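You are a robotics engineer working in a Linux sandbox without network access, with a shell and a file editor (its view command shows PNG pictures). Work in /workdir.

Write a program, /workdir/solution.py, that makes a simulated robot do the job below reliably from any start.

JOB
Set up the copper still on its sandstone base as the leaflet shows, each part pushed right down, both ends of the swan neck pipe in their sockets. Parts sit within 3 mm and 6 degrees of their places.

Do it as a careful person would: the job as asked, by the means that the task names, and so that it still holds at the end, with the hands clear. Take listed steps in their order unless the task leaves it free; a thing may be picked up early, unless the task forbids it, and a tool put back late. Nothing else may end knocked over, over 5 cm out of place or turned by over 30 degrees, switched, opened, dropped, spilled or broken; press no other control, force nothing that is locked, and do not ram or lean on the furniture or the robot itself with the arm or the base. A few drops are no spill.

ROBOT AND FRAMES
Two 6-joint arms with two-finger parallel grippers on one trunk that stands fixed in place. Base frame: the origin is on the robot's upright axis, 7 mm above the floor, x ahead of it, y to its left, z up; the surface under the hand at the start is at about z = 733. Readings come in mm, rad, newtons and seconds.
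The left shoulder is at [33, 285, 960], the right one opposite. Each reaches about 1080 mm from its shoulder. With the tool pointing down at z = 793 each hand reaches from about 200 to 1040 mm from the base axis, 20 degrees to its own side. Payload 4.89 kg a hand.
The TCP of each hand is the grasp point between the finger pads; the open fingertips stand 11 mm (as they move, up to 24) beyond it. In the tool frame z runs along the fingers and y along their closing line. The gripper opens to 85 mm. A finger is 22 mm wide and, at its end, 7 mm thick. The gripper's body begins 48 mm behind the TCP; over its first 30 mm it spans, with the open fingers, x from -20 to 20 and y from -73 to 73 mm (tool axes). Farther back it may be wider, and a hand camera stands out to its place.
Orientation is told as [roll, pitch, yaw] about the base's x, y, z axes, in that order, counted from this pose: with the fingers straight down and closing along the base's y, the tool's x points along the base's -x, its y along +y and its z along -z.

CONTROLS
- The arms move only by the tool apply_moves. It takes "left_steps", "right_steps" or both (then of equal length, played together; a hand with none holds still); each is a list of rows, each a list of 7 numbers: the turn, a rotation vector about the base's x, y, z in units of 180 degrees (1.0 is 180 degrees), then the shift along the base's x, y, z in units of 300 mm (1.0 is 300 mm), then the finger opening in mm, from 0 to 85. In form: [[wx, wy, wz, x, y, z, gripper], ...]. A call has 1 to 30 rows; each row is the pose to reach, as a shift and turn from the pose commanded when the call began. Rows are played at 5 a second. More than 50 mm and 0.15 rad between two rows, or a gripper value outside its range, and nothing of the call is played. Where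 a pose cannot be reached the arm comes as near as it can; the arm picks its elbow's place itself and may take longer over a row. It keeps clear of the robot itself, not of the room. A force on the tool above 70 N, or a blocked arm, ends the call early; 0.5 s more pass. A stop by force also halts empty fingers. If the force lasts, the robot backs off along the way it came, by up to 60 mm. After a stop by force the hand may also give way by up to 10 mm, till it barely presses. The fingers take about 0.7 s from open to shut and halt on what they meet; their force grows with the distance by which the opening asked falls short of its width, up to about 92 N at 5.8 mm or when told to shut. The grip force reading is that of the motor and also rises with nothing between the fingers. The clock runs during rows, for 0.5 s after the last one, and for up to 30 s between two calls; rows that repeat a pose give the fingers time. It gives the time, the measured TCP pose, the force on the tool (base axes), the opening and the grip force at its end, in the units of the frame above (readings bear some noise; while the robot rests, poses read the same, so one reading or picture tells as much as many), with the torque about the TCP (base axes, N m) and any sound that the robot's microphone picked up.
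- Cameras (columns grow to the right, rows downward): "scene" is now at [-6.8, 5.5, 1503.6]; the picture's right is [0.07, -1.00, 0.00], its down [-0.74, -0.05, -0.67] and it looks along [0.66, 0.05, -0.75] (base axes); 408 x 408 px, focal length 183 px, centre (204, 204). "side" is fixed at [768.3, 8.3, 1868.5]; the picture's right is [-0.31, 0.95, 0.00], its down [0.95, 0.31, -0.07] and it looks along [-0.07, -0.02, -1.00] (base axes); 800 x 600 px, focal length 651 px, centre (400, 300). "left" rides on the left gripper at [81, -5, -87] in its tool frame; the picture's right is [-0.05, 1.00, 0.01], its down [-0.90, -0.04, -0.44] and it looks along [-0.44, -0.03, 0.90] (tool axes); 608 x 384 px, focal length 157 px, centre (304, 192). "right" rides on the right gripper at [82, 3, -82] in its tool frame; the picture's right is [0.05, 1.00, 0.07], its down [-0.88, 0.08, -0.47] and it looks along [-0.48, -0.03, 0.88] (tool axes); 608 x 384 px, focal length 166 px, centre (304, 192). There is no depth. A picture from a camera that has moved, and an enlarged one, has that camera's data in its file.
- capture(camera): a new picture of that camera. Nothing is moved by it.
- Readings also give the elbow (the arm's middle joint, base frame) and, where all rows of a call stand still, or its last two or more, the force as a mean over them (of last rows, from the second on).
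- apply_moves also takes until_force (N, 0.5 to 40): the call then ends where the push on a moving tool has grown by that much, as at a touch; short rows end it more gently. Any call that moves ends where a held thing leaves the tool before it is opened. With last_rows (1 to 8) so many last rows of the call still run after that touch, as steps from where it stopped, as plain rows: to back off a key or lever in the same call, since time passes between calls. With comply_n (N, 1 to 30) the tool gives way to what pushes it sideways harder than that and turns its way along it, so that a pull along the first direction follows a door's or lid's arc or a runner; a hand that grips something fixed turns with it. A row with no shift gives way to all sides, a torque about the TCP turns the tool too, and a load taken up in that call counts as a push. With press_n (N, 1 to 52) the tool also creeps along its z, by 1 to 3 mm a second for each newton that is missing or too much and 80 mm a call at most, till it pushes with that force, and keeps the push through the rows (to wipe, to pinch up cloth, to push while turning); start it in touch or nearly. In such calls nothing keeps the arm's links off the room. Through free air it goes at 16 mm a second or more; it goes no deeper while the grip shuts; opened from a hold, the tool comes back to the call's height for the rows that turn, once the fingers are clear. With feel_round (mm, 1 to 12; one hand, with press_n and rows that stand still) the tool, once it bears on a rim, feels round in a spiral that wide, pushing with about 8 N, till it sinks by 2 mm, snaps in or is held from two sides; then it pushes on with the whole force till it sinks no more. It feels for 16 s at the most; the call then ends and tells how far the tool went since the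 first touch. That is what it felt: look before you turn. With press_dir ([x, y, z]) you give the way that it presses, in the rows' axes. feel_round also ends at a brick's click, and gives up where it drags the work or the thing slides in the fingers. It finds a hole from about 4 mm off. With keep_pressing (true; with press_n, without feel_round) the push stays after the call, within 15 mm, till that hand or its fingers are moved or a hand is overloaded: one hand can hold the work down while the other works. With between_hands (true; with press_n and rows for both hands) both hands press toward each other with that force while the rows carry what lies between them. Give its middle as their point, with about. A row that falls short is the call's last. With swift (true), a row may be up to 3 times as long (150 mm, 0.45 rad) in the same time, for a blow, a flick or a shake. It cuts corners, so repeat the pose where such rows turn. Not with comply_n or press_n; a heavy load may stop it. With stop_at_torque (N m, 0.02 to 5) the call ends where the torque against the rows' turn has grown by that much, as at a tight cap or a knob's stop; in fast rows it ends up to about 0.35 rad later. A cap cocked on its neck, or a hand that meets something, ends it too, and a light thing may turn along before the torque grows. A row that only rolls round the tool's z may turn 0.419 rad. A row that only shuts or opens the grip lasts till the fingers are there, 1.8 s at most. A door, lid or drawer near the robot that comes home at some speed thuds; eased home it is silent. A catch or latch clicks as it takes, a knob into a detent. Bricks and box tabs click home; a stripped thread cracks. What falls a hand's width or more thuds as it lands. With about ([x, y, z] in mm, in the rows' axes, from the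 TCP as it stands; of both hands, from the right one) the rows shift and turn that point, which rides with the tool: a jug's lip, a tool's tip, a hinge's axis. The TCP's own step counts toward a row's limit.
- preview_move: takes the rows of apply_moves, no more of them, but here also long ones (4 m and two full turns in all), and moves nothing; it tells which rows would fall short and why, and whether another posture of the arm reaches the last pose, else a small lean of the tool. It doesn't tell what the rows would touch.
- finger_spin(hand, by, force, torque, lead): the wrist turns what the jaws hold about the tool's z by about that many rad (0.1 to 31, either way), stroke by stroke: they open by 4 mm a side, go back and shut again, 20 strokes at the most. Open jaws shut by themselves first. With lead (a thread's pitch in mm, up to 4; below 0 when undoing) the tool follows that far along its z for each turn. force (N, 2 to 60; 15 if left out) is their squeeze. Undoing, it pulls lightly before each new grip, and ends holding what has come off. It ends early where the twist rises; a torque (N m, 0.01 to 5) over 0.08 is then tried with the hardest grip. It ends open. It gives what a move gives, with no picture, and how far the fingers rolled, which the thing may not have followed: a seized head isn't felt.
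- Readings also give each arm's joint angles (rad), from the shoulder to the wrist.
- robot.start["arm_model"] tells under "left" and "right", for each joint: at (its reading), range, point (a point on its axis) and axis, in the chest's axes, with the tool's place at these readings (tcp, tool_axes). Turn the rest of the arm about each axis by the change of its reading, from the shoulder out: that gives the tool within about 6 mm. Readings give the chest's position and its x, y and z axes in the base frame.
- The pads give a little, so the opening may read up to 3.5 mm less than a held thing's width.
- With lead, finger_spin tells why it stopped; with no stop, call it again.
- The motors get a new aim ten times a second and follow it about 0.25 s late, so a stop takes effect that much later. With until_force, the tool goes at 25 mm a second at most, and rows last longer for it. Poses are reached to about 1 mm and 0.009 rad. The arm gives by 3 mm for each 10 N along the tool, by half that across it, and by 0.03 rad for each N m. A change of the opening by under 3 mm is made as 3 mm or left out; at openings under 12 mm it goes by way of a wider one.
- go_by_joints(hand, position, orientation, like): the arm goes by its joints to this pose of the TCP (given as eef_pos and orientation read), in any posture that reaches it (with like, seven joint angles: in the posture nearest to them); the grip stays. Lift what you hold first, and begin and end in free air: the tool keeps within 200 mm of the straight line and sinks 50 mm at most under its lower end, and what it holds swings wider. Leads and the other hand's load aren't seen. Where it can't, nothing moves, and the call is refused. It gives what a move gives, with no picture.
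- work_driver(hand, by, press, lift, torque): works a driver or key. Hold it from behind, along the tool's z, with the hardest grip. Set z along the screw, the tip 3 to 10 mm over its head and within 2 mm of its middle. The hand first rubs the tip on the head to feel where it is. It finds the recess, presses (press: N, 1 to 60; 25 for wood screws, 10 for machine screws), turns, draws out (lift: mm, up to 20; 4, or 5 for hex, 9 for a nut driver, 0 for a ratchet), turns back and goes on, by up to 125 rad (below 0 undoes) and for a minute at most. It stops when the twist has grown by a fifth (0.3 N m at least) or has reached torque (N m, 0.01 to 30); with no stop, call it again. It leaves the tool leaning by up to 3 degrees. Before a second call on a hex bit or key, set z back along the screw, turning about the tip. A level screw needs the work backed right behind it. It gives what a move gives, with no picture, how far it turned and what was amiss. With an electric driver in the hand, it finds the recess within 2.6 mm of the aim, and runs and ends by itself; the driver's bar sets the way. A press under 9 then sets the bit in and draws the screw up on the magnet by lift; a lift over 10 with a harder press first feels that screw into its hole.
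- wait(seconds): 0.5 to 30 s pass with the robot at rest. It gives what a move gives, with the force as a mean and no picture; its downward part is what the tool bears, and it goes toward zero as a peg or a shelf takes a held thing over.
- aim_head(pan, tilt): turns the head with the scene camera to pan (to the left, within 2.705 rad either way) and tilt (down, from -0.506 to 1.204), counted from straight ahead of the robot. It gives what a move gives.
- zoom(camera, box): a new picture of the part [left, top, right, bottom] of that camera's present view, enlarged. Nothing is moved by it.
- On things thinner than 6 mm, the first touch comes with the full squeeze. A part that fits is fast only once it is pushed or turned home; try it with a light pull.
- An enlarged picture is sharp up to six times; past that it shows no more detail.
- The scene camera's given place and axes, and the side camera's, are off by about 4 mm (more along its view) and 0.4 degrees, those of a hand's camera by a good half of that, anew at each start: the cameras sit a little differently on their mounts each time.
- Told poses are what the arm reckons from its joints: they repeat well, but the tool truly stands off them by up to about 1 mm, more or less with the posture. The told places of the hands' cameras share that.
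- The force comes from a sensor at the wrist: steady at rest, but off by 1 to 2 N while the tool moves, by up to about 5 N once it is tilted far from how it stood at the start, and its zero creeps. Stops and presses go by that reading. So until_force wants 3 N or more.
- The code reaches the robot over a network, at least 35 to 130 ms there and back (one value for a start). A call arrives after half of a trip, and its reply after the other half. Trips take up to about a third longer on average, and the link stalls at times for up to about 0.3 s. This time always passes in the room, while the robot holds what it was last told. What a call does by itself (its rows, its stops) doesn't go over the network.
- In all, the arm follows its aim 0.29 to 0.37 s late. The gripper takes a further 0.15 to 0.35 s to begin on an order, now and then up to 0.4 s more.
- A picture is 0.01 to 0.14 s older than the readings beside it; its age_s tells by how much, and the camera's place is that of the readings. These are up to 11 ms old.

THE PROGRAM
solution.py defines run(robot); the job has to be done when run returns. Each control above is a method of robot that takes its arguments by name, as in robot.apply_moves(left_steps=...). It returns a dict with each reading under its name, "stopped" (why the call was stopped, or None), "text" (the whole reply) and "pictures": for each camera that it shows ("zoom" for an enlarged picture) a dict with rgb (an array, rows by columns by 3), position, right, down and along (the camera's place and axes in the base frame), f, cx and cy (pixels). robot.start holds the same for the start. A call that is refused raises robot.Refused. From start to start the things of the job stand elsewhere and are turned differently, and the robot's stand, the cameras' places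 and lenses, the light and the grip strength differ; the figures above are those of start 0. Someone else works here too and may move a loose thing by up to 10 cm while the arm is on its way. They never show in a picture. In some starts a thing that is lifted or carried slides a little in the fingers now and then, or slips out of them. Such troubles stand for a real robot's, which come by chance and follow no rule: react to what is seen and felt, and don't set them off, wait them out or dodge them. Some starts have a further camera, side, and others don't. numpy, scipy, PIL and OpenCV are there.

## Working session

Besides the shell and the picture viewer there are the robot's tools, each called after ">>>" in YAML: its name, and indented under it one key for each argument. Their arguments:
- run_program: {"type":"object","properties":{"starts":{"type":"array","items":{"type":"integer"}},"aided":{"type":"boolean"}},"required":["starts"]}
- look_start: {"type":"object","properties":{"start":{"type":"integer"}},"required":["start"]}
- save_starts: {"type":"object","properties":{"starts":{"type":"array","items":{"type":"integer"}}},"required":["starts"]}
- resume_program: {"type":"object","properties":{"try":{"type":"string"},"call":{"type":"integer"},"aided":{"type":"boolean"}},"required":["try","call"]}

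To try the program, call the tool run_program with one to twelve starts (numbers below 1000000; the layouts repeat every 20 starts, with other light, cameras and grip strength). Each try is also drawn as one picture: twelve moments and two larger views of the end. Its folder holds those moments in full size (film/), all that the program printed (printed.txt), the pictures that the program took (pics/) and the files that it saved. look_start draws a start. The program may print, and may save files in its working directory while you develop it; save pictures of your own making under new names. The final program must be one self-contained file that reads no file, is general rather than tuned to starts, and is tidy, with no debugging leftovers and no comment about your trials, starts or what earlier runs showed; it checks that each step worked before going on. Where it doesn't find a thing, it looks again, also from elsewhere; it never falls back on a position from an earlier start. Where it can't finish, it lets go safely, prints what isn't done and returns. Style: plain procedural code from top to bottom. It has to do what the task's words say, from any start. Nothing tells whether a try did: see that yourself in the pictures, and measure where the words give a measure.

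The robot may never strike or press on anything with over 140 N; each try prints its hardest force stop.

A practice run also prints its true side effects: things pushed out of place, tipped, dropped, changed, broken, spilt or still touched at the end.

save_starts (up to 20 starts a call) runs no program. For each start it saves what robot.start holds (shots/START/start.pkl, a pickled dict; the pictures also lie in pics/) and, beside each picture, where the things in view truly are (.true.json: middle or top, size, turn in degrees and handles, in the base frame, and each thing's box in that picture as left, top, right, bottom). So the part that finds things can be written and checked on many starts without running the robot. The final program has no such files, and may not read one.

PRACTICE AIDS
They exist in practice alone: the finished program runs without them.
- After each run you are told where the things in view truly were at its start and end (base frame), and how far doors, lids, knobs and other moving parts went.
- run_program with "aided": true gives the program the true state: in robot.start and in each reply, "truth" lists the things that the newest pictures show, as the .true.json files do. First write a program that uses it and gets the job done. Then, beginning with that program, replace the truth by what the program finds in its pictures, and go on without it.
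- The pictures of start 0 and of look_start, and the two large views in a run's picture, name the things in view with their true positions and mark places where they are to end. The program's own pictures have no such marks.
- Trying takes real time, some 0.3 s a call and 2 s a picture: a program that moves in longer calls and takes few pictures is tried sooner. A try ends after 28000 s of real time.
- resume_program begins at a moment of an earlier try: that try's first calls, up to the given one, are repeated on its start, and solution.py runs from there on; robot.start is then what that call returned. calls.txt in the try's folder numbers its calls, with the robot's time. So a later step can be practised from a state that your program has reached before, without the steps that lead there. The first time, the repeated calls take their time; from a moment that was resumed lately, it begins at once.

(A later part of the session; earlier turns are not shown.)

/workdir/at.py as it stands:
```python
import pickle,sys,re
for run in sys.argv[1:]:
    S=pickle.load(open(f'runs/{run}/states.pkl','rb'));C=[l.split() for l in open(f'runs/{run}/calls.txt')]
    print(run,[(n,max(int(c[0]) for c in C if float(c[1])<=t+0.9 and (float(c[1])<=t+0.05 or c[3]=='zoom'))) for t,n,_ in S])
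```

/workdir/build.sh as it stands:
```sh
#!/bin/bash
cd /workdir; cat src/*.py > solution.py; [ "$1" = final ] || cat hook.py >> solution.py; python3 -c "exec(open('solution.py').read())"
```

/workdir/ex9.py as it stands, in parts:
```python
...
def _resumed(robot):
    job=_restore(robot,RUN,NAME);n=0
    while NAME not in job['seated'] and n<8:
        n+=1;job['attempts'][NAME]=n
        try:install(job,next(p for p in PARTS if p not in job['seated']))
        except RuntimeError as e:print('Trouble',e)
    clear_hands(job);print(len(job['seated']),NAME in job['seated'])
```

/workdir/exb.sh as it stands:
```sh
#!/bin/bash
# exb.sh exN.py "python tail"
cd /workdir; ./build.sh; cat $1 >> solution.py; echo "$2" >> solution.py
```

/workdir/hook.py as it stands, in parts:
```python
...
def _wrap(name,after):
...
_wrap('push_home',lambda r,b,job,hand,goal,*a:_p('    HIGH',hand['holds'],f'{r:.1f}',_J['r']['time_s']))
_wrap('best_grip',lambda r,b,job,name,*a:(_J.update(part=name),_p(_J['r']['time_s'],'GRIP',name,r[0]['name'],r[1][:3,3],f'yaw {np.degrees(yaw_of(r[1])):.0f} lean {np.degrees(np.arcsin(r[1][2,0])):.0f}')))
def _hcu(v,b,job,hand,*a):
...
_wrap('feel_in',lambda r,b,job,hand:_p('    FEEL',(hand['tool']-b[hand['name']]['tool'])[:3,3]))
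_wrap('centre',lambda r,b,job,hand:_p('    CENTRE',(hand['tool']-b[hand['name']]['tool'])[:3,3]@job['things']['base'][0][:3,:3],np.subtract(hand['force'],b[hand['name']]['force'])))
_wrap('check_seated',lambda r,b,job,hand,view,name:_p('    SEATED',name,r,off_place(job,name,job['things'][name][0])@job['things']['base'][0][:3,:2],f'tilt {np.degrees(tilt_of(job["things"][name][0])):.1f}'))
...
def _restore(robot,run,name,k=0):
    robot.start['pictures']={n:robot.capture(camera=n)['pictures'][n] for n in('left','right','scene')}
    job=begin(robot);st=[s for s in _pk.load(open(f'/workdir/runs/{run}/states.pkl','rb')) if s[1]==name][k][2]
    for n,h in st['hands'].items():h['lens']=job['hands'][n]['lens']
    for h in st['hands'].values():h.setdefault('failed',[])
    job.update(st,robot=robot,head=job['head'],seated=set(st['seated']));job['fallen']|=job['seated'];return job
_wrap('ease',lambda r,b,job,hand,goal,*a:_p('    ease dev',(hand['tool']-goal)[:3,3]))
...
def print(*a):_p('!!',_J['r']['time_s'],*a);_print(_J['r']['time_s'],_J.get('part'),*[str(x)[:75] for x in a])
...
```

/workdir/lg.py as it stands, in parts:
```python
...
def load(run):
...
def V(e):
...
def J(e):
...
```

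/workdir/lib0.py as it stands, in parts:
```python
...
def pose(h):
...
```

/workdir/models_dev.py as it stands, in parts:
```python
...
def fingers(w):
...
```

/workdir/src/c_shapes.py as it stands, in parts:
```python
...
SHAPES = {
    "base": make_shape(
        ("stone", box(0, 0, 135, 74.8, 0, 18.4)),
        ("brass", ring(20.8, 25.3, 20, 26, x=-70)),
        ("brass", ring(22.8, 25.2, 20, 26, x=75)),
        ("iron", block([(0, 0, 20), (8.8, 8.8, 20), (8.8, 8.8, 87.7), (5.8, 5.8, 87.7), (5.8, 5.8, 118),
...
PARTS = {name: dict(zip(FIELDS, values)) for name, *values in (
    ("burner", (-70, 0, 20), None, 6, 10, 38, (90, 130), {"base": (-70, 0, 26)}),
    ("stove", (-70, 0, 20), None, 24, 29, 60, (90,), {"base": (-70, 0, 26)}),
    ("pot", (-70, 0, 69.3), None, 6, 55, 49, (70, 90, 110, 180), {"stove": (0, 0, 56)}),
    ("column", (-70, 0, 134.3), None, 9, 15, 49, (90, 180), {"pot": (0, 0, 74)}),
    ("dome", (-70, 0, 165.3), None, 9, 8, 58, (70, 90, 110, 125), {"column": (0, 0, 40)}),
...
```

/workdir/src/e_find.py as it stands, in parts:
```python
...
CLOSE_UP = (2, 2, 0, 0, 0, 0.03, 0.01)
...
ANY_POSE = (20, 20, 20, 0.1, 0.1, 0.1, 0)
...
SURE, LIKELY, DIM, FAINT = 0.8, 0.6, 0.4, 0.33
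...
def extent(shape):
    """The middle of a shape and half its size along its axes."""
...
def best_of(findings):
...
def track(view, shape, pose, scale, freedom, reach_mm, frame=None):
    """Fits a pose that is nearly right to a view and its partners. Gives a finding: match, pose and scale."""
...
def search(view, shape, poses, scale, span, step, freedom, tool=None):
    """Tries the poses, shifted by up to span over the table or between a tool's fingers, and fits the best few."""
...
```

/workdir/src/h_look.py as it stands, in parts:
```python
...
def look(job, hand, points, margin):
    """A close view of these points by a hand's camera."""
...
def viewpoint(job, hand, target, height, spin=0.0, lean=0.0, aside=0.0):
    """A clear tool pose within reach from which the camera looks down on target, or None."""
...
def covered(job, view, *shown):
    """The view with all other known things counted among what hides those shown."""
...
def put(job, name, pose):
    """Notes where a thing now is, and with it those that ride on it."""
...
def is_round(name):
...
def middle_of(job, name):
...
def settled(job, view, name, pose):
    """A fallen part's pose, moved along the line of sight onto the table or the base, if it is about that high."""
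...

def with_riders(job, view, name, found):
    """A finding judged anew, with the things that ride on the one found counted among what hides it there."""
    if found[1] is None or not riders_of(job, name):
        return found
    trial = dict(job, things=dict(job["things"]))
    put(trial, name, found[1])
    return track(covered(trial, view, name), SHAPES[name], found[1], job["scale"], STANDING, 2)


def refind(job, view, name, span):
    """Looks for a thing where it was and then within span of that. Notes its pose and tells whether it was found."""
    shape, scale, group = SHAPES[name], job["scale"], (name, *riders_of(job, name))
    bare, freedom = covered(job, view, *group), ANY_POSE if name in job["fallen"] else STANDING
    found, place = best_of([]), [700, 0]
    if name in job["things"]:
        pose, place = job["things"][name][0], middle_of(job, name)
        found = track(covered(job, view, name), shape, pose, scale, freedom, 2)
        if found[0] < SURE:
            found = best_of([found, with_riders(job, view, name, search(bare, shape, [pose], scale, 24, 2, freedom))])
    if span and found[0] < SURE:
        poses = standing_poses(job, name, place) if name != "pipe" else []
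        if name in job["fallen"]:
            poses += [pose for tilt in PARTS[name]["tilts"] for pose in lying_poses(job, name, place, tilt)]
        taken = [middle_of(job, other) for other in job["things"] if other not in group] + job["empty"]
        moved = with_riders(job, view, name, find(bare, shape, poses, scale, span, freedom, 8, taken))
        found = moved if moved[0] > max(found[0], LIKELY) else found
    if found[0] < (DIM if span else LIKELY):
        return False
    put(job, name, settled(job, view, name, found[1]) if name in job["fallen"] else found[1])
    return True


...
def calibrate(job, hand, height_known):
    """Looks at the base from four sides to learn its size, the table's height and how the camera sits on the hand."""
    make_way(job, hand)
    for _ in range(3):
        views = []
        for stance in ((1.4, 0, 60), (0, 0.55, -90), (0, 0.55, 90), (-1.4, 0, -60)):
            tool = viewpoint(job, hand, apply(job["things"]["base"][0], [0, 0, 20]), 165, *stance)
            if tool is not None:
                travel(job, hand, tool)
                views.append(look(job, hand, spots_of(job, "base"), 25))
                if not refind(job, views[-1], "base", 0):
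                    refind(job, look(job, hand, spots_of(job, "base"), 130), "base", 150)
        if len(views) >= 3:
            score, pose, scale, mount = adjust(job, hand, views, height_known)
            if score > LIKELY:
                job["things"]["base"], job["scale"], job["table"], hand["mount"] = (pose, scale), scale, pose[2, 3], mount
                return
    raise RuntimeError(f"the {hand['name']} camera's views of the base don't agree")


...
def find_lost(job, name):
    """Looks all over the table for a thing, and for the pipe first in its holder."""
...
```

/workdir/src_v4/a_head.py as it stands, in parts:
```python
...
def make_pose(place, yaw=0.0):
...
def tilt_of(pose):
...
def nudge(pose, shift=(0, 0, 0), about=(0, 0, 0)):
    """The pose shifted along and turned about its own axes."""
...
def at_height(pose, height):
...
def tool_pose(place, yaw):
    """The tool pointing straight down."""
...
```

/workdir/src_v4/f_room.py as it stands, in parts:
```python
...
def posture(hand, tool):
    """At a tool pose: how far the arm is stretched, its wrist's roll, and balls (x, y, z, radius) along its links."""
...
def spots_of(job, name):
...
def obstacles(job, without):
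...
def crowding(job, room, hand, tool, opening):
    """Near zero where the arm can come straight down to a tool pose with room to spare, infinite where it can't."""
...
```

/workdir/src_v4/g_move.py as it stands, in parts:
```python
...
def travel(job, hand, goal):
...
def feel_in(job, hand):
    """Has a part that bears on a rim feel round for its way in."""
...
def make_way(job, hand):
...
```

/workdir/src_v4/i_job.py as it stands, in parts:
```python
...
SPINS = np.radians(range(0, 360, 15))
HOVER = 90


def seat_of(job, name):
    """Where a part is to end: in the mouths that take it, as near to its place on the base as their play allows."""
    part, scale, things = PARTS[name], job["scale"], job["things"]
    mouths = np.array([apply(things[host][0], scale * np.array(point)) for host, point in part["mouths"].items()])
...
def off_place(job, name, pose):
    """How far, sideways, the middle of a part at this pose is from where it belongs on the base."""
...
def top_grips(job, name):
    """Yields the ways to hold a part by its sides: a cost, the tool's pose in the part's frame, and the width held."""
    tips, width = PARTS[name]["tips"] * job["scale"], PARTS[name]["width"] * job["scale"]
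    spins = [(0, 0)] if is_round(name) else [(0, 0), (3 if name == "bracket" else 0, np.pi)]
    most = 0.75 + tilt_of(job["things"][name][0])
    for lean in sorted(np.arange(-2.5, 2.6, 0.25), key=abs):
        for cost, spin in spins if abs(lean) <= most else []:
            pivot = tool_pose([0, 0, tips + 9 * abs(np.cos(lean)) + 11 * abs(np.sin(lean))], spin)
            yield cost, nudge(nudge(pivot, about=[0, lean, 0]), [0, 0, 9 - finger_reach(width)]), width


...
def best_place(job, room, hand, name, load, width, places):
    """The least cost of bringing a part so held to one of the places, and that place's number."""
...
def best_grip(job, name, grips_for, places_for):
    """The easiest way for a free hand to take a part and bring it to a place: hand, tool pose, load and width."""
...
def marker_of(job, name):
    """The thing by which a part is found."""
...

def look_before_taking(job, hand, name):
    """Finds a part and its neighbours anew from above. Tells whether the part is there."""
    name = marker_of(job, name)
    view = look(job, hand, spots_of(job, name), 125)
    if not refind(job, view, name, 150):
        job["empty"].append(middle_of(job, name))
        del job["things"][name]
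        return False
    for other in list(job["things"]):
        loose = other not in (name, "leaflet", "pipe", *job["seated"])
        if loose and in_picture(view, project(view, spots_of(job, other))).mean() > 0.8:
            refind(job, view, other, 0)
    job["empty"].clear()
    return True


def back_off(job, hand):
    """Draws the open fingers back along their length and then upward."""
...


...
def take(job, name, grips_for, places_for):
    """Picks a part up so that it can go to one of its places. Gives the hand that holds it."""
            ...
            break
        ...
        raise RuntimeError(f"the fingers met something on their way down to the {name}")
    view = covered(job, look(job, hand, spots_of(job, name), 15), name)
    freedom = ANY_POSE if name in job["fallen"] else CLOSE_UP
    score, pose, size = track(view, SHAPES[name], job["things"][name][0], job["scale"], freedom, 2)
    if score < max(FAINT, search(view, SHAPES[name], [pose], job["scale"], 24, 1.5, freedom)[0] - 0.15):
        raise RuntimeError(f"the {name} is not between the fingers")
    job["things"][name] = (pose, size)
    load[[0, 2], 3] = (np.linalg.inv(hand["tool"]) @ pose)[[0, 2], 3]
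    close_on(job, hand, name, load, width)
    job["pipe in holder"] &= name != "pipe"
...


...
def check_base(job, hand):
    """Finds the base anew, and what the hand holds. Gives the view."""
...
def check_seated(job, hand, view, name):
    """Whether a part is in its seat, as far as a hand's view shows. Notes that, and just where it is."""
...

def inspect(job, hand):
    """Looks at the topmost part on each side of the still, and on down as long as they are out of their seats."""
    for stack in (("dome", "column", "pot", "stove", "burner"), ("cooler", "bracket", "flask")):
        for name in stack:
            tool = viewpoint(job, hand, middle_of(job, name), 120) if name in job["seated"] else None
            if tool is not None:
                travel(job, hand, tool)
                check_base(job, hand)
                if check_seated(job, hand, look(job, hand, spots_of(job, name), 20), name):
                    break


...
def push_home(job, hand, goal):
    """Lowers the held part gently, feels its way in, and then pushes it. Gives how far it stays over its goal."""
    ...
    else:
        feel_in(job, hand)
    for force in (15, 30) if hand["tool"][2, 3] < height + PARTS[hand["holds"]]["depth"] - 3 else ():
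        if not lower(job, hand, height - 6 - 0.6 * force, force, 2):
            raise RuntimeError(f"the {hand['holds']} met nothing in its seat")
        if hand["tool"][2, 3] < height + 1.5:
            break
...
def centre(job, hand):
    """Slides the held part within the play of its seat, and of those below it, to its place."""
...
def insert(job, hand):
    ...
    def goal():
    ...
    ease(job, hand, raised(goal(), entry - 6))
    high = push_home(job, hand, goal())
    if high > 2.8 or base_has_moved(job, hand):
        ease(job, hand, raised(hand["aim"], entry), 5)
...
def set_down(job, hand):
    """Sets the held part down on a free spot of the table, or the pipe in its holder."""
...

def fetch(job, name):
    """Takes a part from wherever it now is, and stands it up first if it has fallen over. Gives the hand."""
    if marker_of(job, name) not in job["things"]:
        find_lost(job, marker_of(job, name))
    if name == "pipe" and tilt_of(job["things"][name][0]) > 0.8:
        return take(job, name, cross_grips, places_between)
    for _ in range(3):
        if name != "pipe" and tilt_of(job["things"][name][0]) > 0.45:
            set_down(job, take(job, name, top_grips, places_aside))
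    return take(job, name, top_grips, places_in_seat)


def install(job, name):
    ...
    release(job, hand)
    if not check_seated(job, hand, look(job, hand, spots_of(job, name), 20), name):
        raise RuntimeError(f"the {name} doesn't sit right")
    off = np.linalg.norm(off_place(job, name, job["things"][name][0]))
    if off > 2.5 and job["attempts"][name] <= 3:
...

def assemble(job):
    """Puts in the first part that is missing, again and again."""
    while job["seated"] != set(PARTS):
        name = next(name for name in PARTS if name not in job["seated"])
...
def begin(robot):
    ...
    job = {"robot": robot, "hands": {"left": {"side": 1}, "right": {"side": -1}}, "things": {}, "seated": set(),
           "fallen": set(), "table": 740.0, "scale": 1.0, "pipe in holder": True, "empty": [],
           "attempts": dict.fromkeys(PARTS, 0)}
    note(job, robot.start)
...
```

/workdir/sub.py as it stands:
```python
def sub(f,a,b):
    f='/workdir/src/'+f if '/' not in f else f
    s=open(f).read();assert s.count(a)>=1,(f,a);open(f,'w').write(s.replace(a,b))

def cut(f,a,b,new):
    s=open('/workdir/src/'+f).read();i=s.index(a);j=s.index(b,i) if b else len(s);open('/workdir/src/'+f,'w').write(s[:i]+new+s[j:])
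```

```bash
cd /workdir && python3 - <<'E'
from sub import *
sub('h_look.py','''def with_riders(job, view, name, found):''','''def either_way_up(job, view, name, found):
    """A finding of a fallen part, or one of the same part end for end where that matches better."""
    middle = extent(SHAPES[name])[0] * job["scale"]
    flipped = nudge(nudge(found[1], middle, [np.pi, 0, 0]), -middle)
    other = search(view, SHAPES[name], [flipped], job["scale"], 15, 1.5, ANY_POSE)
    return other if other[0] > found[0] - 0.06 * flipped[2, 2] else found


def with_riders(job, view, name, found):''')
sub('h_look.py','''    put(job, name, settled(job, view, name, found[1]) if name in job["fallen"] else found[1])
''','''    fallen = name in job["fallen"]
    put(job, name, settled(job, view, name, either_way_up(job, bare, name, found)[1]) if fallen else found[1])
''')
sub('h_look.py','''                job["things"]["base"], job["scale"], job["table"], hand["mount"] = (pose, scale), scale, pose[2, 3], mount
''','''                job["things"]["base"], hand["mount"] = (pose, scale), mount
                job.update(scale=scale, table=pose[2, 3])
''')
E
cat > t16.py <<'E'
from lg import *
for r in sorted(glob.glob('runs/02[578]_*')):
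    L=load(r.split('/')[1])
    for i,e in enumerate(L[:-1]):
        n=e['part']
        if e['tag'] in('look_before_taking','head') and n in e['fallen'] and n in L[i+1]['things']:
            job=J(e);v=covered(job,V(e),n);f=track(v,SHAPES[n],L[i+1]['things'][n][0],job['scale'],ANY_POSE,2)
            middle=extent(SHAPES[n])[0]*job['scale'];fl=nudge(nudge(f[1],middle,[np.pi,0,0]),-middle)
            o=search(v,SHAPES[n],[fl],job['scale'],15,1.5,ANY_POSE)
            if o[0]>f[0]-.15:print(r[5:],i,e['tag'][:4],n,round(np.degrees(tilt_of(f[1]))),round(f[0],2),round(o[0],2))
E
python3 t16.py
```

```text
025_start168 12 head burner 2 0.46 0.94
025_start168 23 head stove 3 0.93 0.97
025_start168 24 look stove 0 0.83 0.83
025_start168 34 head pot 4 0.73 0.67
025_start168 45 head column 2 0.93 0.89
025_start168 87 head cooler 2 0.6 0.8
025_start168 100 head pipe 4 0.66 0.55
025_start169 12 head burner 129 0.48 0.88
025_start169 13 look burner 0 0.96 0.99
025_start169 16 look burner 0 0.96 0.98
025_start169 26 head stove 2 0.99 1.0
025_start169 27 look stove 1 0.9 0.89
025_start169 37 head pot 3 0.81 0.75
025_start169 48 head column 177 0.43 0.99
025_start169 49 look column 175 0.85 0.78
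025_start169 65 head dome 132 0.47 0.63
025_start169 96 head cooler 2 0.54 0.82
025_start169 97 look cooler 1 0.81 0.69
025_start170 12 head burner 131 0.94 0.9
025_start170 13 look burner 4 1.0 1.0
025_start170 26 head stove 3 0.94 0.99
025_start170 27 look stove 0 0.89 0.89
025_start170 48 head column 3 0.99 0.91
025_start171 12 head burner 0 0.98 1.0
025_start171 23 head stove 2 1.0 1.0
025_start171 24 look stove 0 0.95 0.95
025_start171 45 head column 87 0.87 0.79
027_start171 20 head stove 2 0.96 0.99
027_start171 21 look stove 0 0.93 0.91
027_start171 31 look pot 6 0.7 0.55
027_start171 34 look pot 7 0.86 0.83
027_start171 44 head column 6 0.82 0.84
027_start171 66 head flask 92 0.59 0.54
027_start171 82 head bracket 3 0.62 0.78
028_start173 20 head stove 2 0.99 0.98
028_start173 21 look stove 0 0.92 0.92
028_start173 42 head column 87 0.84 0.85
028_start173 49 look column 1 1.0 0.87
028_start173 86 head bracket 2 0.9 0.78
028_start173 87 look bracket 3 0.86 0.81
028_start173 105 look cooler 90 0.84 0.69
028_start174 20 head stove 1 0.98 0.98
028_start174 21 look stove 0 0.82 0.82
028_start174 42 head column 89 0.96 0.95
028_start174 43 look column 86 0.87 0.92
028_start174 46 look column 7 0.99 0.99
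028_start174 55 look column 3 0.96 0.97
028_start174 61 look column 7 0.49 0.47
028_start174 63 look column 9 0.44 0.51
028_start174 65 look column 9 0.52 0.46
028_start174 67 look column 4 0.7 0.56
028_start175 20 head stove 3 0.73 0.98
028_start175 21 look stove 0 0.9 0.9
028_start175 47 head column 7 0.68 0.87
028_start175 48 look column 0 0.97 0.83
028_start175 58 head dome 128 0.39 0.49
028_start175 85 head bracket 2 0.44 0.66
028_start175 120 look cooler 90 0.87 0.78
028_start175 135 head pipe 91 0.46 0.31
```

```bash
cd /workdir && python3 - <<'E'
from sub import *
cut('h_look.py','def either_way_up','def with_riders','')
sub('h_look.py','''    fallen = name in job["fallen"]
    put(job, name, settled(job, view, name, either_way_up(job, bare, name, found)[1]) if fallen else found[1])
''','''    put(job, name, settled(job, view, name, found[1]) if name in job["fallen"] else found[1])
''')
E
grep -n -B3 "def with_riders" src/h_look.py; sed -i "s/in('look_before_taking','head')/=='take'/; s/L\[i+1\]\['things'\]\[n\]/e['things'][n]/" t16.py; python3 t16.py
```

```text
149-    return pose
150-
151-
152:def with_riders(job, view, name, found):
025_start168 25 take stove 0 0.82 0.81
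025_start169 28 take stove 0 0.81 0.76
025_start169 53 take column 90 0.67 0.59
025_start170 28 take stove 0 0.72 0.68
025_start171 25 take stove 0 0.79 0.76
027_start171 22 take stove 0 0.82 0.76
027_start171 33 take pot 9 0.64 0.5
028_start173 22 take stove 0 0.85 0.75
028_start174 22 take stove 0 0.8 0.73
028_start174 44 take column 85 0.48 0.89
028_start174 47 take column 8 0.39 0.57
028_start174 56 take column 3 0.42 0.86
028_start174 62 take column 8 0.18 0.26
028_start174 64 take column 6 0.2 0.3
028_start174 66 take column 2 0.27 0.32
028_start174 68 take column 0 0.43 0.34
028_start175 22 take stove 0 0.79 0.68
```

```bash
cd /workdir && python3 - <<'E'
from sub import *
sub('i_job.py','''    view = covered(job, look(job, hand, spots_of(job, name), 15), name)
    freedom = ANY_POSE if name in job["fallen"] else CLOSE_UP
    score, pose, size = track(view, SHAPES[name], job["things"][name][0], job["scale"], freedom, 2)
    if score < max(FAINT, search(view, SHAPES[name], [pose], job["scale"], 24, 1.5, freedom)[0] - 0.15):
        raise RuntimeError(f"the {name} is not between the fingers")
    job["things"][name] = (pose, size)
    load[[0, 2], 3] = (np.linalg.inv(hand["tool"]) @ pose)[[0, 2], 3]
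''','''    look_between_fingers(job, hand, name)
    load[[0, 2], 3] = (np.linalg.inv(hand["tool"]) @ job["things"][name][0])[[0, 2], 3]
''')
sub('i_job.py','''def back_off(job, hand):''','''def look_afresh(job, name):
    """Has the nearest hand that can look at a part do so. Forgets where the part was unless that shows it."""
    middle = middle_of(job, marker_of(job, name))
    for hand in sorted(job["hands"].values(), key=lambda hand: -hand["side"] * middle[1]):
        tool = viewpoint(job, hand, middle, 150)
        if tool is not None:
            make_way(job, hand)
            travel(job, hand, tool)
            look_before_taking(job, hand, name)
            return
    forget(job, marker_of(job, name))


def look_between_fingers(job, hand, name):
    """Checks that a part is just where the open fingers expect it and, if it has fallen, the way up it seemed."""
    view = covered(job, look(job, hand, spots_of(job, name), 15), name)
    shape, scale, freedom = SHAPES[name], job["scale"], ANY_POSE if name in job["fallen"] else CLOSE_UP
    score, pose, size = track(view, shape, job["things"][name][0], scale, freedom, 2)
    middle = extent(shape)[0] * scale
    flipped = [nudge(nudge(pose, middle, [np.pi, 0, 0]), -middle)] if name in job["fallen"] else []
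    rival = best_of(search(view, shape, [other], scale, 24, 1.5, freedom) for other in [pose] + flipped)
    if score < max(FAINT, rival[0] - 0.15):
        if rival[0] > LIKELY:
            put(job, name, rival[1])
        raise RuntimeError(f"the {name} is not between the fingers")
    job["things"][name] = (pose, size)


def back_off(job, hand):''')
sub('i_job.py','''        job["empty"].append(middle_of(job, name))
        del job["things"][name]
        return False
''','''        forget(job, name)
        return False
''')
sub('i_job.py','''def look_before_taking(job, hand, name):''','''def forget(job, name):
    """Notes that a thing is not where it was thought to be."""
    job["empty"].append(middle_of(job, name))
    del job["things"][name]


def look_before_taking(job, hand, name):''')
sub('i_job.py','''    if marker_of(job, name) not in job["things"]:
        find_lost(job, marker_of(job, name))
''','''    if marker_of(job, name) in job["things"] and job["attempts"][name] > 2:
        look_afresh(job, name)
    if marker_of(job, name) not in job["things"]:
        find_lost(job, marker_of(job, name))
''')
sub('i_job.py','''    else:
        feel_in(job, hand)
''','''    else:
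        feel_in(job, hand)
        if hand["tool"][2, 3] < height + PARTS[hand["holds"]]["depth"] - 3:
            hand["load"] = np.linalg.inv(at_height(hand["tool"], height)) @ goal @ hand["load"]
''')
sub('i_job.py','''def inspect(job, hand):
    """Looks at the topmost part on each side of the still, and on down as long as they are out of their seats."""
    for stack in (("dome", "column", "pot", "stove", "burner"), ("cooler", "bracket", "flask")):
        for name in stack:
            tool = viewpoint(job, hand, middle_of(job, name), 120) if name in job["seated"] else None
            if tool is not None:
                travel(job, hand, tool)
                check_base(job, hand)
                if check_seated(job, hand, look(job, hand, spots_of(job, name), 20), name):
                    break
''','''def still_seated(job, hand, name):
    """Goes to look whether a part that was put in is still in its seat. Tells None if the hand can't get there."""
    tool = viewpoint(job, hand, middle_of(job, name), 120)
    if tool is None:
        return None
    travel(job, hand, tool)
    check_base(job, hand)
    return check_seated(job, hand, look(job, hand, spots_of(job, name), 20), name)


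def inspect(job, hand):
    """Looks at the topmost part on each side of the still, and on down as long as they are out of their seats."""
    for stack in (("dome", "column", "pot", "stove", "burner"), ("cooler", "bracket", "flask")):
        for name in stack:
            if name in job["seated"] and still_seated(job, hand, name):
                break


def check_placed(job, hand, name):
    """Checks that a part that was let go is in its seat and near its place, and with the pipe the two that it joins."""
    if not check_seated(job, hand, look(job, hand, spots_of(job, name), 20), name):
        raise RuntimeError(f"the {name} doesn't sit right")
    joined = list(PARTS[name]["mouths"]) if name == "pipe" else []
    for other in joined:
        still_seated(job, hand, other)
        job["seated"].add(other)
    off, worst = max((np.linalg.norm(off_place(job, each, job["things"][each][0])), each) for each in [name] + joined)
    if off > 2.5 and job["redone"].count(name) < 2:
        job["redone"].append(name)
        job["seated"].discard(name)
        raise RuntimeError(f"the {worst} sits {off:.1f} mm off its place")
''')
cut('i_job.py','''    if not check_seated(job, hand, look(job, hand, spots_of(job, name), 20), name):
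        raise RuntimeError(f"the {name} doesn't sit right")
    off = np''','''

def assemble''','''    check_placed(job, hand, name)
''')
sub('i_job.py','''"empty": [],
           "attempts"''','''"empty": [], "redone": [],
           "attempts"''')
E
cat sub.py; grep -n -A22 "^def install" src/i_job.py; grep -n -A22 "^def push_home" src/i_job.py
```

```text
def sub(f,a,b):
    f='/workdir/src/'+f if '/' not in f else f
    s=open(f).read();assert s.count(a)>=1,(f,a);open(f,'w').write(s.replace(a,b))

def cut(f,a,b,new):
    s=open('/workdir/src/'+f).read();i=s.index(a);j=s.index(b,i) if b else len(s);open('/workdir/src/'+f,'w').write(s[:i]+new+s[j:])
479:def install(job, name):
480-    """One attempt to put a part in its seat. After several in vain, the arms begin afresh."""
481-    hand = loaded_hand(job)
482-    if job["attempts"][name] % 4 == 0:
483-        make_way(job, None)
484-    if hand and (hand["holds"] != name or hand["misses"] >= 3):
485-        set_down(job, hand)
486-    if not hand or not hand["holds"]:
487-        hand = fetch(job, name)
488-    hand["misses"] += 1
489-    if held_across(hand):
490-        hand = hand_over(job, hand)
491-    insert(job, hand)
492-    release(job, hand)
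493-    check_placed(job, hand, name)
494-
495-
496-def assemble(job):
497-    """Puts in the first part that is missing, again and again."""
498-    while job["seated"] != set(PARTS):
499-        name = next(name for name in PARTS if name not in job["seated"])
500-        job["attempts"][name] += 1
501-        if job["attempts"][name] > 12:
374:def push_home(job, hand, goal):
375-    """Lowers the held part gently, feels its way in, and then pushes it. Gives how far it stays over its goal."""
376-    height = goal[2, 3]
377-    for force in (4, 6, 9):
378-        lower(job, hand, height - 4 - force, force, 1.5)
379-        if hand["tool"][2, 3] < height + 2:
380-            break
381-    else:
382-        feel_in(job, hand)
383-        if hand["tool"][2, 3] < height + PARTS[hand["holds"]]["depth"] - 3:
384-            hand["load"] = np.linalg.inv(at_height(hand["tool"], height)) @ goal @ hand["load"]
385-    for force in (15, 30) if hand["tool"][2, 3] < height + PARTS[hand["holds"]]["depth"] - 3 else ():
386-        if not lower(job, hand, height - 6 - 0.6 * force, force, 2):
387-            raise RuntimeError(f"the {hand['holds']} met nothing in its seat")
388-        if hand["tool"][2, 3] < height + 1.5:
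389-            break
390-    return hand["tool"][2, 3] - height
391-
392-
393-def centre(job, hand):
394-    """Slides the held part within the play of its seat, and of those below it, to its place."""
395-    name, base, pose = hand["holds"], job["things"]["base"][0], hand["tool"] @ hand["load"]
396-    shift = TOWARD_POST.get(name, 0) * base[:3, 1] - off_place(job, name, pose)
```

```bash
cd /workdir && python3 - <<'E'
from sub import *
sub('i_job.py','''        if hand["tool"][2, 3] < height + PARTS[hand["holds"]]["depth"] - 3:
            hand["load"] = np.linalg.inv(at_height(hand["tool"], height)) @ goal @ hand["load"]
''','')
sub('i_job.py','''def centre(job, hand):
    """Slides the held part within the play of its seat, and of those below it, to its place."""
    name, base, pose = hand["holds"], job["things"]["base"][0], hand["tool"] @ hand["load"]
''','''def centre(job, hand, aimed):
    """Slides the held part within the play of its seat, and of those below it, to its place.

    Of the way that the hand had to feel from the pose aimed at, half is put down to how the part lies in the fingers.
    """
    name, base = hand["holds"], job["things"]["base"][0]
    pose = make_pose((aimed - hand["tool"])[:3, 3] * [0.5, 0.5, 0]) @ hand["tool"] @ hand["load"]
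''')
sub('i_job.py','''    high = push_home(job, hand, goal())
''','''    aimed = goal()
    high = push_home(job, hand, aimed)
''')
sub('i_job.py','''    centre(job, hand)
''','''    centre(job, hand, aimed)
''')
sub('./hook.py',"_wrap('centre',lambda r,b,job,hand:","_wrap('centre',lambda r,b,job,hand,*a:")
sub('./hook.py',"job.update(st,robot","st.setdefault('redone',[]);job.update(st,robot")
E
cat > q2.py <<'E'
from lg import *
import copy
from multiprocessing import Pool
def f(r):
    rng=np.random.default_rng(1);S=pickle.load(open(r+'/states.pkl','rb'));out=[];seen=set()
    for t,name,job0 in S:
        if name in seen or any(h['holds'] for h in job0['hands'].values()):continue
        seen.add(name)
        for k in range(3):
            job=copy.deepcopy(job0)
            for h in job['hands'].values():h['failed']=[]
            m=marker_of(job,name);room=obstacles(dict(job,things={n:v for n,v in job['things'].items() if n!=name}),m);P=job['things'][m][0]
            for _ in range(50):
                a=rng.uniform(0,6.28);put(job,m,make_pose(rng.uniform(50,100)*np.array([np.cos(a),np.sin(a),0]))@P)
                gap=room.query(spots_of(job,m))[0].min()
                if gap>10:break
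            try:best_grip(job,name,top_grips,places_in_seat);res=0
            except RuntimeError:
                try:best_grip(job,name,top_grips,places_aside);res=1
                except RuntimeError:res=2
            out.append((res,r[-3:],name,middle_of(job,name).round(),round(gap)))
    return out
runs=sorted(glob.glob('runs/020_*'))[:12]+sorted(glob.glob('runs/021_*'))[2:11]
R=sum(Pool(2).map(f,runs),[]);print(len(R));[print(r) for r in R if r[0]]
E
time OMP_NUM_THREADS=1 OPENBLAS_NUM_THREADS=1 python3 q2.py
```

```text
567
(2, '144', 'bracket', array([982., -78., 750.]), 12)
(1, '144', 'bracket', array([1020., -202.,  750.]), 129)
(1, '144', 'bracket', array([1015., -180.,  750.]), 108)
(2, '150', 'pipe', array([ 971., -157.,  808.]), 103)
(2, '150', 'pipe', array([ 967., -135.,  808.]), 80)
(1, '152', 'bracket', array([ 809., -321.,  757.]), 34)
(1, '157', 'pipe', array([ 921., -176.,  796.]), 110)
(1, '164', 'bracket', array([1019., -203.,  749.]), 126)
(1, '164', 'bracket', array([1014., -181.,  749.]), 105)
(2, '164', 'bracket', array([954., -80., 749.]), 15)
(2, '166', 'dome', array([ 962., -290.,  782.]), 15)
(1, '166', 'bracket', array([948., -89., 764.]), 39)
(1, '166', 'bracket', array([ 986., -213.,  764.]), 47)
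real	1m45.575s
user	3m9.409s
sys	0m0.121s
```

```bash
cd /workdir && python3 - <<'E'
from sub import *
sub('i_job.py','''def fetch(job, name):
    """Takes a part from wherever it now is, and stands it up first if it has fallen over. Gives the hand."""
''','''def is_handy(job, name):
    """Whether a part stands upright where a hand can take it straight to its seat."""
    try:
        best_grip(job, name, top_grips, places_in_seat)
    except RuntimeError:
        return False
    return tilt_of(job["things"][name][0]) < 0.45


def fetch(job, name):
    """Takes a part from wherever it now is, and first stands it on a free spot if need be. Gives the hand."""
''')
sub('i_job.py','''    for _ in range(3):
        if name != "pipe" and tilt_of(job["things"][name][0]) > 0.45:
            set_down(job, take(job, name, top_grips, places_aside))
''','''    for _ in range(3):
        if name == "pipe" or is_handy(job, name):
            break
        set_down(job, take(job, name, top_grips, places_aside))
''')
sub('./hook.py',"_wrap('best_grip',lambda r,b,job,name,*a:(","_wrap('best_grip',lambda r,b,job,name,*a:_sys._getframe(2).f_code.co_name!='is_handy' and (")
E
./exb.sh ex9.py "SEED,PROB,NEAR,WHICH=0,1,110,list(PARTS)[1:]"
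```

```text
(no output)
```

>>> run_program:
  starts: [172]
  aided: true

```text
start 172: the program ran to its end; ended at 510 s after 323 calls; force stops 0; side effects: none; picture: runs/029_start172/film.png
truly, at the start (base frame, mm): sandstone still base middle [793.0, -54.0, 800.0], turned -70.0 degrees; brass spirit burner middle [641.0, 162.0, 763.0], turned 129.0 degrees; iron stove drum middle [987.0, -106.0, 771.0], turned -11.0 degrees; copper still pot middle [792.0, 359.0, 779.0], turned -146.0 degrees; brass herb column middle [608.0, -240.0, 763.0], turned -43.0 degrees; copper onion dome middle [876.0, 311.0, 772.0], turned 74.0 degrees; blue scent flask middle [823.0, 198.0, 773.0], turned 124.0 degrees; iron ring bracket middle [769.0, -256.0, 756.0], turned -71.0 degrees; copper cooler drum middle [711.0, -332.0, 785.0], turned -116.0 degrees; copper swan neck pipe middle [922.0, -321.0, 803.0], turned -115.0 degrees; pipe holder middle [922.0, -321.0, 781.0], turned -115.0 degrees
truly, at the end (base frame, mm): sandstone still base middle [793.0, -54.0, 800.0], turned -70.0 degrees; brass spirit burner middle [770.0, 8.0, 782.0], turned 117.0 degrees; iron stove drum middle [771.0, 8.0, 790.0], turned -9.0 degrees; copper still pot middle [772.0, 7.0, 844.0], turned 122.0 degrees; brass herb column middle [771.0, 7.0, 889.0], turned 44.0 degrees; copper onion dome middle [771.0, 8.0, 926.0], turned 7.0 degrees; blue scent flask middle [817.0, -120.0, 791.0], turned -132.0 degrees; iron ring bracket middle [790.0, -212.0, 756.0], turned -55.0 degrees; copper cooler drum middle [711.0, -332.0, 785.0], turned -116.0 degrees; copper swan neck pipe middle [922.0, -321.0, 803.0], turned -115.0 degrees
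98.2 stove Trouble: DROP [([996.0, -115.0, 771.0], 0)].
109.0 stove Trouble: no hand can take the stove where it is to go.
162.8 pot Trouble: DROP [([786.0, 249.0, 779.0], 0)].
217.4 column Trouble: DROP [([637.0, -178.0, 763.0], 0)].
284.6 dome Trouble: DROP [([868.0, 304.0, 772.0], 0)].
341.6 flask Trouble: DROP [([755.0, 183.0, 764.0], 90)].
435.4 bracket Trouble: DROP [([790.0, -212.0, 756.0], 0)].
447.8 bracket Trouble: no hand can take the bracket where it is to go.
459.1 bracket Trouble: no hand can take the bracket where it is to go.
468.1 bracket Trouble: no hand can take the bracket where it is to go.
471.1 bracket Trouble: no hand can take the bracket where it is to go.
474.1 bracket Trouble: no hand can take the bracket where it is to go.
477.1 bracket Trouble: no hand can take the bracket where it is to go.
486.1 bracket Trouble: no hand can take the bracket where it is to go.
489.0 bracket Trouble: no hand can take the bracket where it is to go.
492.0 bracket Trouble: no hand can take the bracket where it is to go.
495.0 bracket Trouble: no hand can take the bracket where it is to go.
504.1 bracket Trouble: no hand can take the bracket where it is to go.
504.1 bracket Stopped: the bracket won't go in.
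509.5 bracket Not done: bracket, cooler, pipe
ENDS burn 0.3/0 stov 1.2/0 pot 2.1/0 colu 1.2/0 dome 1.1/0 flas 0.6/0 brac 133.8/0 cool 250.4/0 pipe 324.3/0
cpu 81
```

```bash
cd /workdir && python3 - <<'E'
from sub import *
sub('i_job.py','''    spins = [(0, 0)] if is_round(name) else [(0, 0), (3 if name == "bracket" else 0, np.pi)]
''','')
sub('i_job.py','''        for cost, spin in spins if abs(lean) <= most else []:
            pivot = tool_pose([0, 0, tips + 9 * abs(np.cos(lean)) + 11 * abs(np.sin(lean))], spin)
''','''        for cost, spin, higher in SIDES.get(name, [(0, 0, 0)]) if abs(lean) <= most else []:
            pivot = tool_pose([0, 0, tips + higher + 9 * abs(np.cos(lean)) + 11 * abs(np.sin(lean))], spin)
''')
sub('i_job.py','''HOVER = 90
''','''HOVER = 90

# The sides from which the parts that aren't round may be taken: a cost, the tool's yaw, and how much higher it grips.
SIDES = {"pipe": [(0, 0, 0), (0, np.pi, 0)],
         "bracket": [(0, 0, 0), (3, np.pi, 0), (15, np.pi / 2, 5), (15, -np.pi / 2, 5)]}
''')
E
cat > q.py <<'E'
from lg import *
S=pickle.load(open(f'runs/{sys.argv[1]}/states.pkl','rb'));t,name,job=S[-1]
pose=job['things'][name][0];print(np.linalg.inv(job['things']['base'][0])@pose);room=obstacles(job,name)
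for hand in job['hands'].values():
    for extra,grip,width in top_grips(job,name):
        tool=pose@grip;lean=np.pi-tilt_of(tool);c=crowding(job,room,hand,tool,width+20)
        if c<np.inf:print(hand['name'],extra,round(lean,2),posture(hand,tool)[0].round(),posture(hand,tool)[1].round(1),round(c,1),[round(best_place(job,room,hand,name,np.linalg.inv(grip),width,p(job,hand,name))[0],1) for p in(places_in_seat,places_aside)])
E
python3 q.py 029_start172; python3 at.py 029_start172 | tail -14 | head -4
```

```text
[[ -0.25  -0.97  -0.   139.62]
 [  0.97  -0.25  -0.   -29.44]
 [  0.    -0.     1.     0.08]
 [  0.     0.     0.     1.  ]]
left 15 0.5 997.0 -0.3 3.1 [np.float64(inf), np.float64(3.1)]
left 15 0.75 1060.0 -0.3 4.7 [np.float64(inf), np.float64(4.4)]
right 15 0.5 730.0 -0.9 2.3 [np.float64(5.8), np.float64(2.9)]
right 15 0.75 763.0 -0.7 3.9 [np.float64(inf), np.float64(4.4)]
029_start172 [('burner', 34), ('stove', 53), ('stove', 62), ('stove', 75), ('pot', 95), ('pot', 104), ('column', 136), ('column', 144), ('dome', 179), ('dome', 188), ('flask', 220), ('flask', 228), ('bracket', 274), ('bracket', 282), ('bracket', 298), ('bracket', 300), ('bracket', 303), ('bracket', 305), ('bracket', 307), ('bracket', 309), ('bracket', 312), ('bracket', 314), ('bracket', 316), ('bracket', 318)]
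```

```bash
cd /workdir && sed -i 's/_restore(robot,RUN,NAME)/_restore(robot,RUN,NAME,K)/' ex9.py && ./exb.sh ex9.py "SEED,PROB,NEAR,WHICH=0,0,110,[];RUN,NAME,K='029_start172','bracket',2;_run=_resumed"
```

```text
(no output)
```

>>> resume_program:
  try: "029_start172"
  call: 298
  aided: true

```text
start 172: the program ran to its end; ended at 529 s after 41 calls; force stops 0; side effects: none; picture: runs/030_start172/film.png
truly, at the start (base frame, mm): sandstone still base middle [793.0, -54.0, 800.0], turned -70.0 degrees; brass spirit burner middle [641.0, 162.0, 763.0], turned 129.0 degrees; iron stove drum middle [987.0, -106.0, 771.0], turned -11.0 degrees; copper still pot middle [792.0, 359.0, 779.0], turned -146.0 degrees; brass herb column middle [608.0, -240.0, 763.0], turned -43.0 degrees; copper onion dome middle [876.0, 311.0, 772.0], turned 74.0 degrees; blue scent flask middle [823.0, 198.0, 773.0], turned 124.0 degrees; iron ring bracket middle [769.0, -256.0, 756.0], turned -71.0 degrees; copper cooler drum middle [711.0, -332.0, 785.0], turned -116.0 degrees; copper swan neck pipe middle [922.0, -321.0, 803.0], turned -115.0 degrees; pipe holder middle [922.0, -321.0, 781.0], turned -115.0 degrees
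truly, at the end (base frame, mm): sandstone still base middle [793.0, -54.0, 800.0], turned -70.0 degrees; brass spirit burner middle [770.0, 8.0, 782.0], turned 117.0 degrees; iron stove drum middle [771.0, 8.0, 790.0], turned -9.0 degrees; copper still pot middle [772.0, 7.0, 844.0], turned 122.0 degrees; brass herb column middle [771.0, 7.0, 889.0], turned 44.0 degrees; copper onion dome middle [771.0, 8.0, 926.0], turned 7.0 degrees; blue scent flask middle [817.0, -120.0, 791.0], turned -132.0 degrees; iron ring bracket middle [832.0, -115.0, 838.0], turned -70.0 degrees; copper cooler drum middle [711.0, -332.0, 785.0], turned -116.0 degrees; copper swan neck pipe middle [922.0, -321.0, 803.0], turned -115.0 degrees
448.2 bracket Trouble no hand can take the bracket where it is to go
448.2 bracket Trouble no hand can take the bracket where it is to go
458.5 bracket Trouble no hand can take the bracket where it is to go
473.4 bracket Trouble no hand can take the bracket where it is to go
487.7 bracket Trouble no hand can take the bracket where it is to go
529.2 bracket 7 True
ENDS burn 0.4/0 stov 1.4/0 pot 2.3/0 colu 1.4/0 dome 1.3/0 flas 0.6/0 brac 1.1/1 cool 250.4/0 pipe 324.3/0
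cpu 22
```

```bash
cd /workdir && cut -c1-130 runs/030_start172/trace.txt | grep -v "bare\|check_seated\|END" | head -50; awk '/!! 435.4/,/!! 468/' runs/029_start172/trace.txt | cut -c1-130 | grep "bracket"; python3 lg.py 3 500 030_start172:0,1,2,3,4,5
```

```text
448.2 EXTRA {'3.78 times; it has an f, cx and cy of its own': ''}
!! 448.2 Trouble no hand can take the bracket where it is to go
!! 448.2 Trouble no hand can take the bracket where it is to go
    0 refind T bracket 0.72 [ 1.   0.2 -0.3] 1.000
    0 refind bracket 0.72 [ 1.   0.2 -0.3] 1.000
    0 FIND bracket 0.85 [ 813.8 -194.5  744.9] 0
    0 refind T base 0.95 [0.5 0.2 0. ] 1.000
    0 refind T holder 0.88 [ 0.2 -0.8  0. ] 0.999
453.4 GRIP bracket right [ 818.  -200.7  780. ] yaw -55 lean 29
    1 refind T bracket 0.70 [-0.6 -0.5  0.1] 1.000
    1 refind bracket 0.70 [-0.6 -0.5  0.1] 1.000
    1 FIND bracket 0.71 [ 800.1 -192.5  749. ] 91
    1 refind T cooler 0.21 [-1.3 -0.  -0. ] 1.000
    1 refind cooler 0.57 [-8.4 24.1 -0. ] 1.003
!! 458.5 Trouble no hand can take the bracket where it is to go
    2 refind T bracket 0.42 [2.6 0.1 0.1] 1.000
    2 refind bracket 0.13 [-8.5  3.8  9.3] 1.000
    2 FIND bracket 0.87 [ 813.3 -195.1  744. ] 1
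    2 refind T base 0.96 [-0.4 -0.5  0. ] 0.999
    2 refind T holder 0.85 [-0.4 -0.1  0. ] 1.002
468.2 GRIP bracket right [ 817.9 -201.   779.8] yaw -55 lean 29
    3 refind T bracket 0.72 [-0.1 -0.1 -1.4] 1.000
    3 refind bracket 0.72 [-0.1 -0.1 -1.4] 1.000
    3 FIND bracket 0.79 [ 810.6 -181.4  753.3] 89
    3 refind T cooler 0.22 [-0.2  0.5 -0. ] 1.000
    3 refind cooler 0.54 [-8.3 24.1 -0. ] 1.002
!! 473.4 Trouble no hand can take the bracket where it is to go
    4 refind T bracket 0.62 [-1.9  1.8 -3.6] 1.000
    4 refind bracket 0.54 [-4.6  5.1  3.3] 1.000
    4 FIND bracket 0.76 [ 813.4 -195.5  741.9] 2
    4 refind T base 0.95 [-0.1  0.3 -0. ] 1.000
    4 refind T holder 0.82 [ 0.2  0.2 -0. ] 1.001
479.1 GRIP bracket right [ 818.2 -200.4  780.2] yaw -55 lean 28
    5 refind T bracket 0.74 [-0.1 -0.  -1.8] 1.000
    5 refind bracket 0.74 [-0.1 -0.  -1.8] 1.000
    5 FIND bracket 0.84 [ 808.8 -182.4  755.8] 88
    5 refind T cooler 0.17 [-0.2 -0.1 -0. ] 1.000
    5 refind cooler 0.44 [-8.5 23.8 -0. ] 1.002
!! 487.7 Trouble no hand can take the bracket where it is to go
    6 refind T bracket 0.59 [  1.4  -0.2 -14.6] 1.000
    6 refind bracket 0.57 [-2.7  1.9  2.8] 1.000
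    6 FIND bracket 0.72 [ 813.3 -194.6  746.4] 3
    6 refind T base 0.95 [-0.2  0.2 -0. ] 1.000
    6 refind T holder 0.85 [-0.1  0.6 -0. ] 1.000
493.4 GRIP bracket right [ 814.  -198.7  782.5] yaw -55 lean 14
    7 refind T bracket 0.88 [ 0.2 -0.  -1.6] 1.000
    7 refind T cooler 0.10 [0.4 0.2 0. ] 1.000
    7 refind cooler 0.47 [-6.3 24.9 -0. ] 1.001
501.4 GRIP bracket right [ 817.5 -201.   780.3] yaw -55 lean 29
    lower 8 False z 780.6 dev [-0.2 -0.4  0.3] [0.0, 0.3, 1.1]
    81 FIND bracket 0.86 [ 814.7 -192.8  740.8] 0
!! 447.8 Trouble: no hand can take the bracket where it is to go.
    82 refind T bracket 0.51 [ 0.9 -0.  -0.6] 1.000
    82 refind bracket 0.51 [ 0.9 -0.  -0.6] 1.000
    82 FIND bracket 0.59 [ 813.9 -194.9  744.3] 0
!! 459.1 Trouble: no hand can take the bracket where it is to go.
    83 refind T bracket 0.53 [-0.1  0.6 -0.8] 1.000
    83 refind bracket 0.53 [-0.1  0.6 -0.8] 1.000
    83 FIND bracket 0.61 [ 813.6 -194.5  744.4] 1
!! 468.1 Trouble: no hand can take the bracket where it is to go.
```

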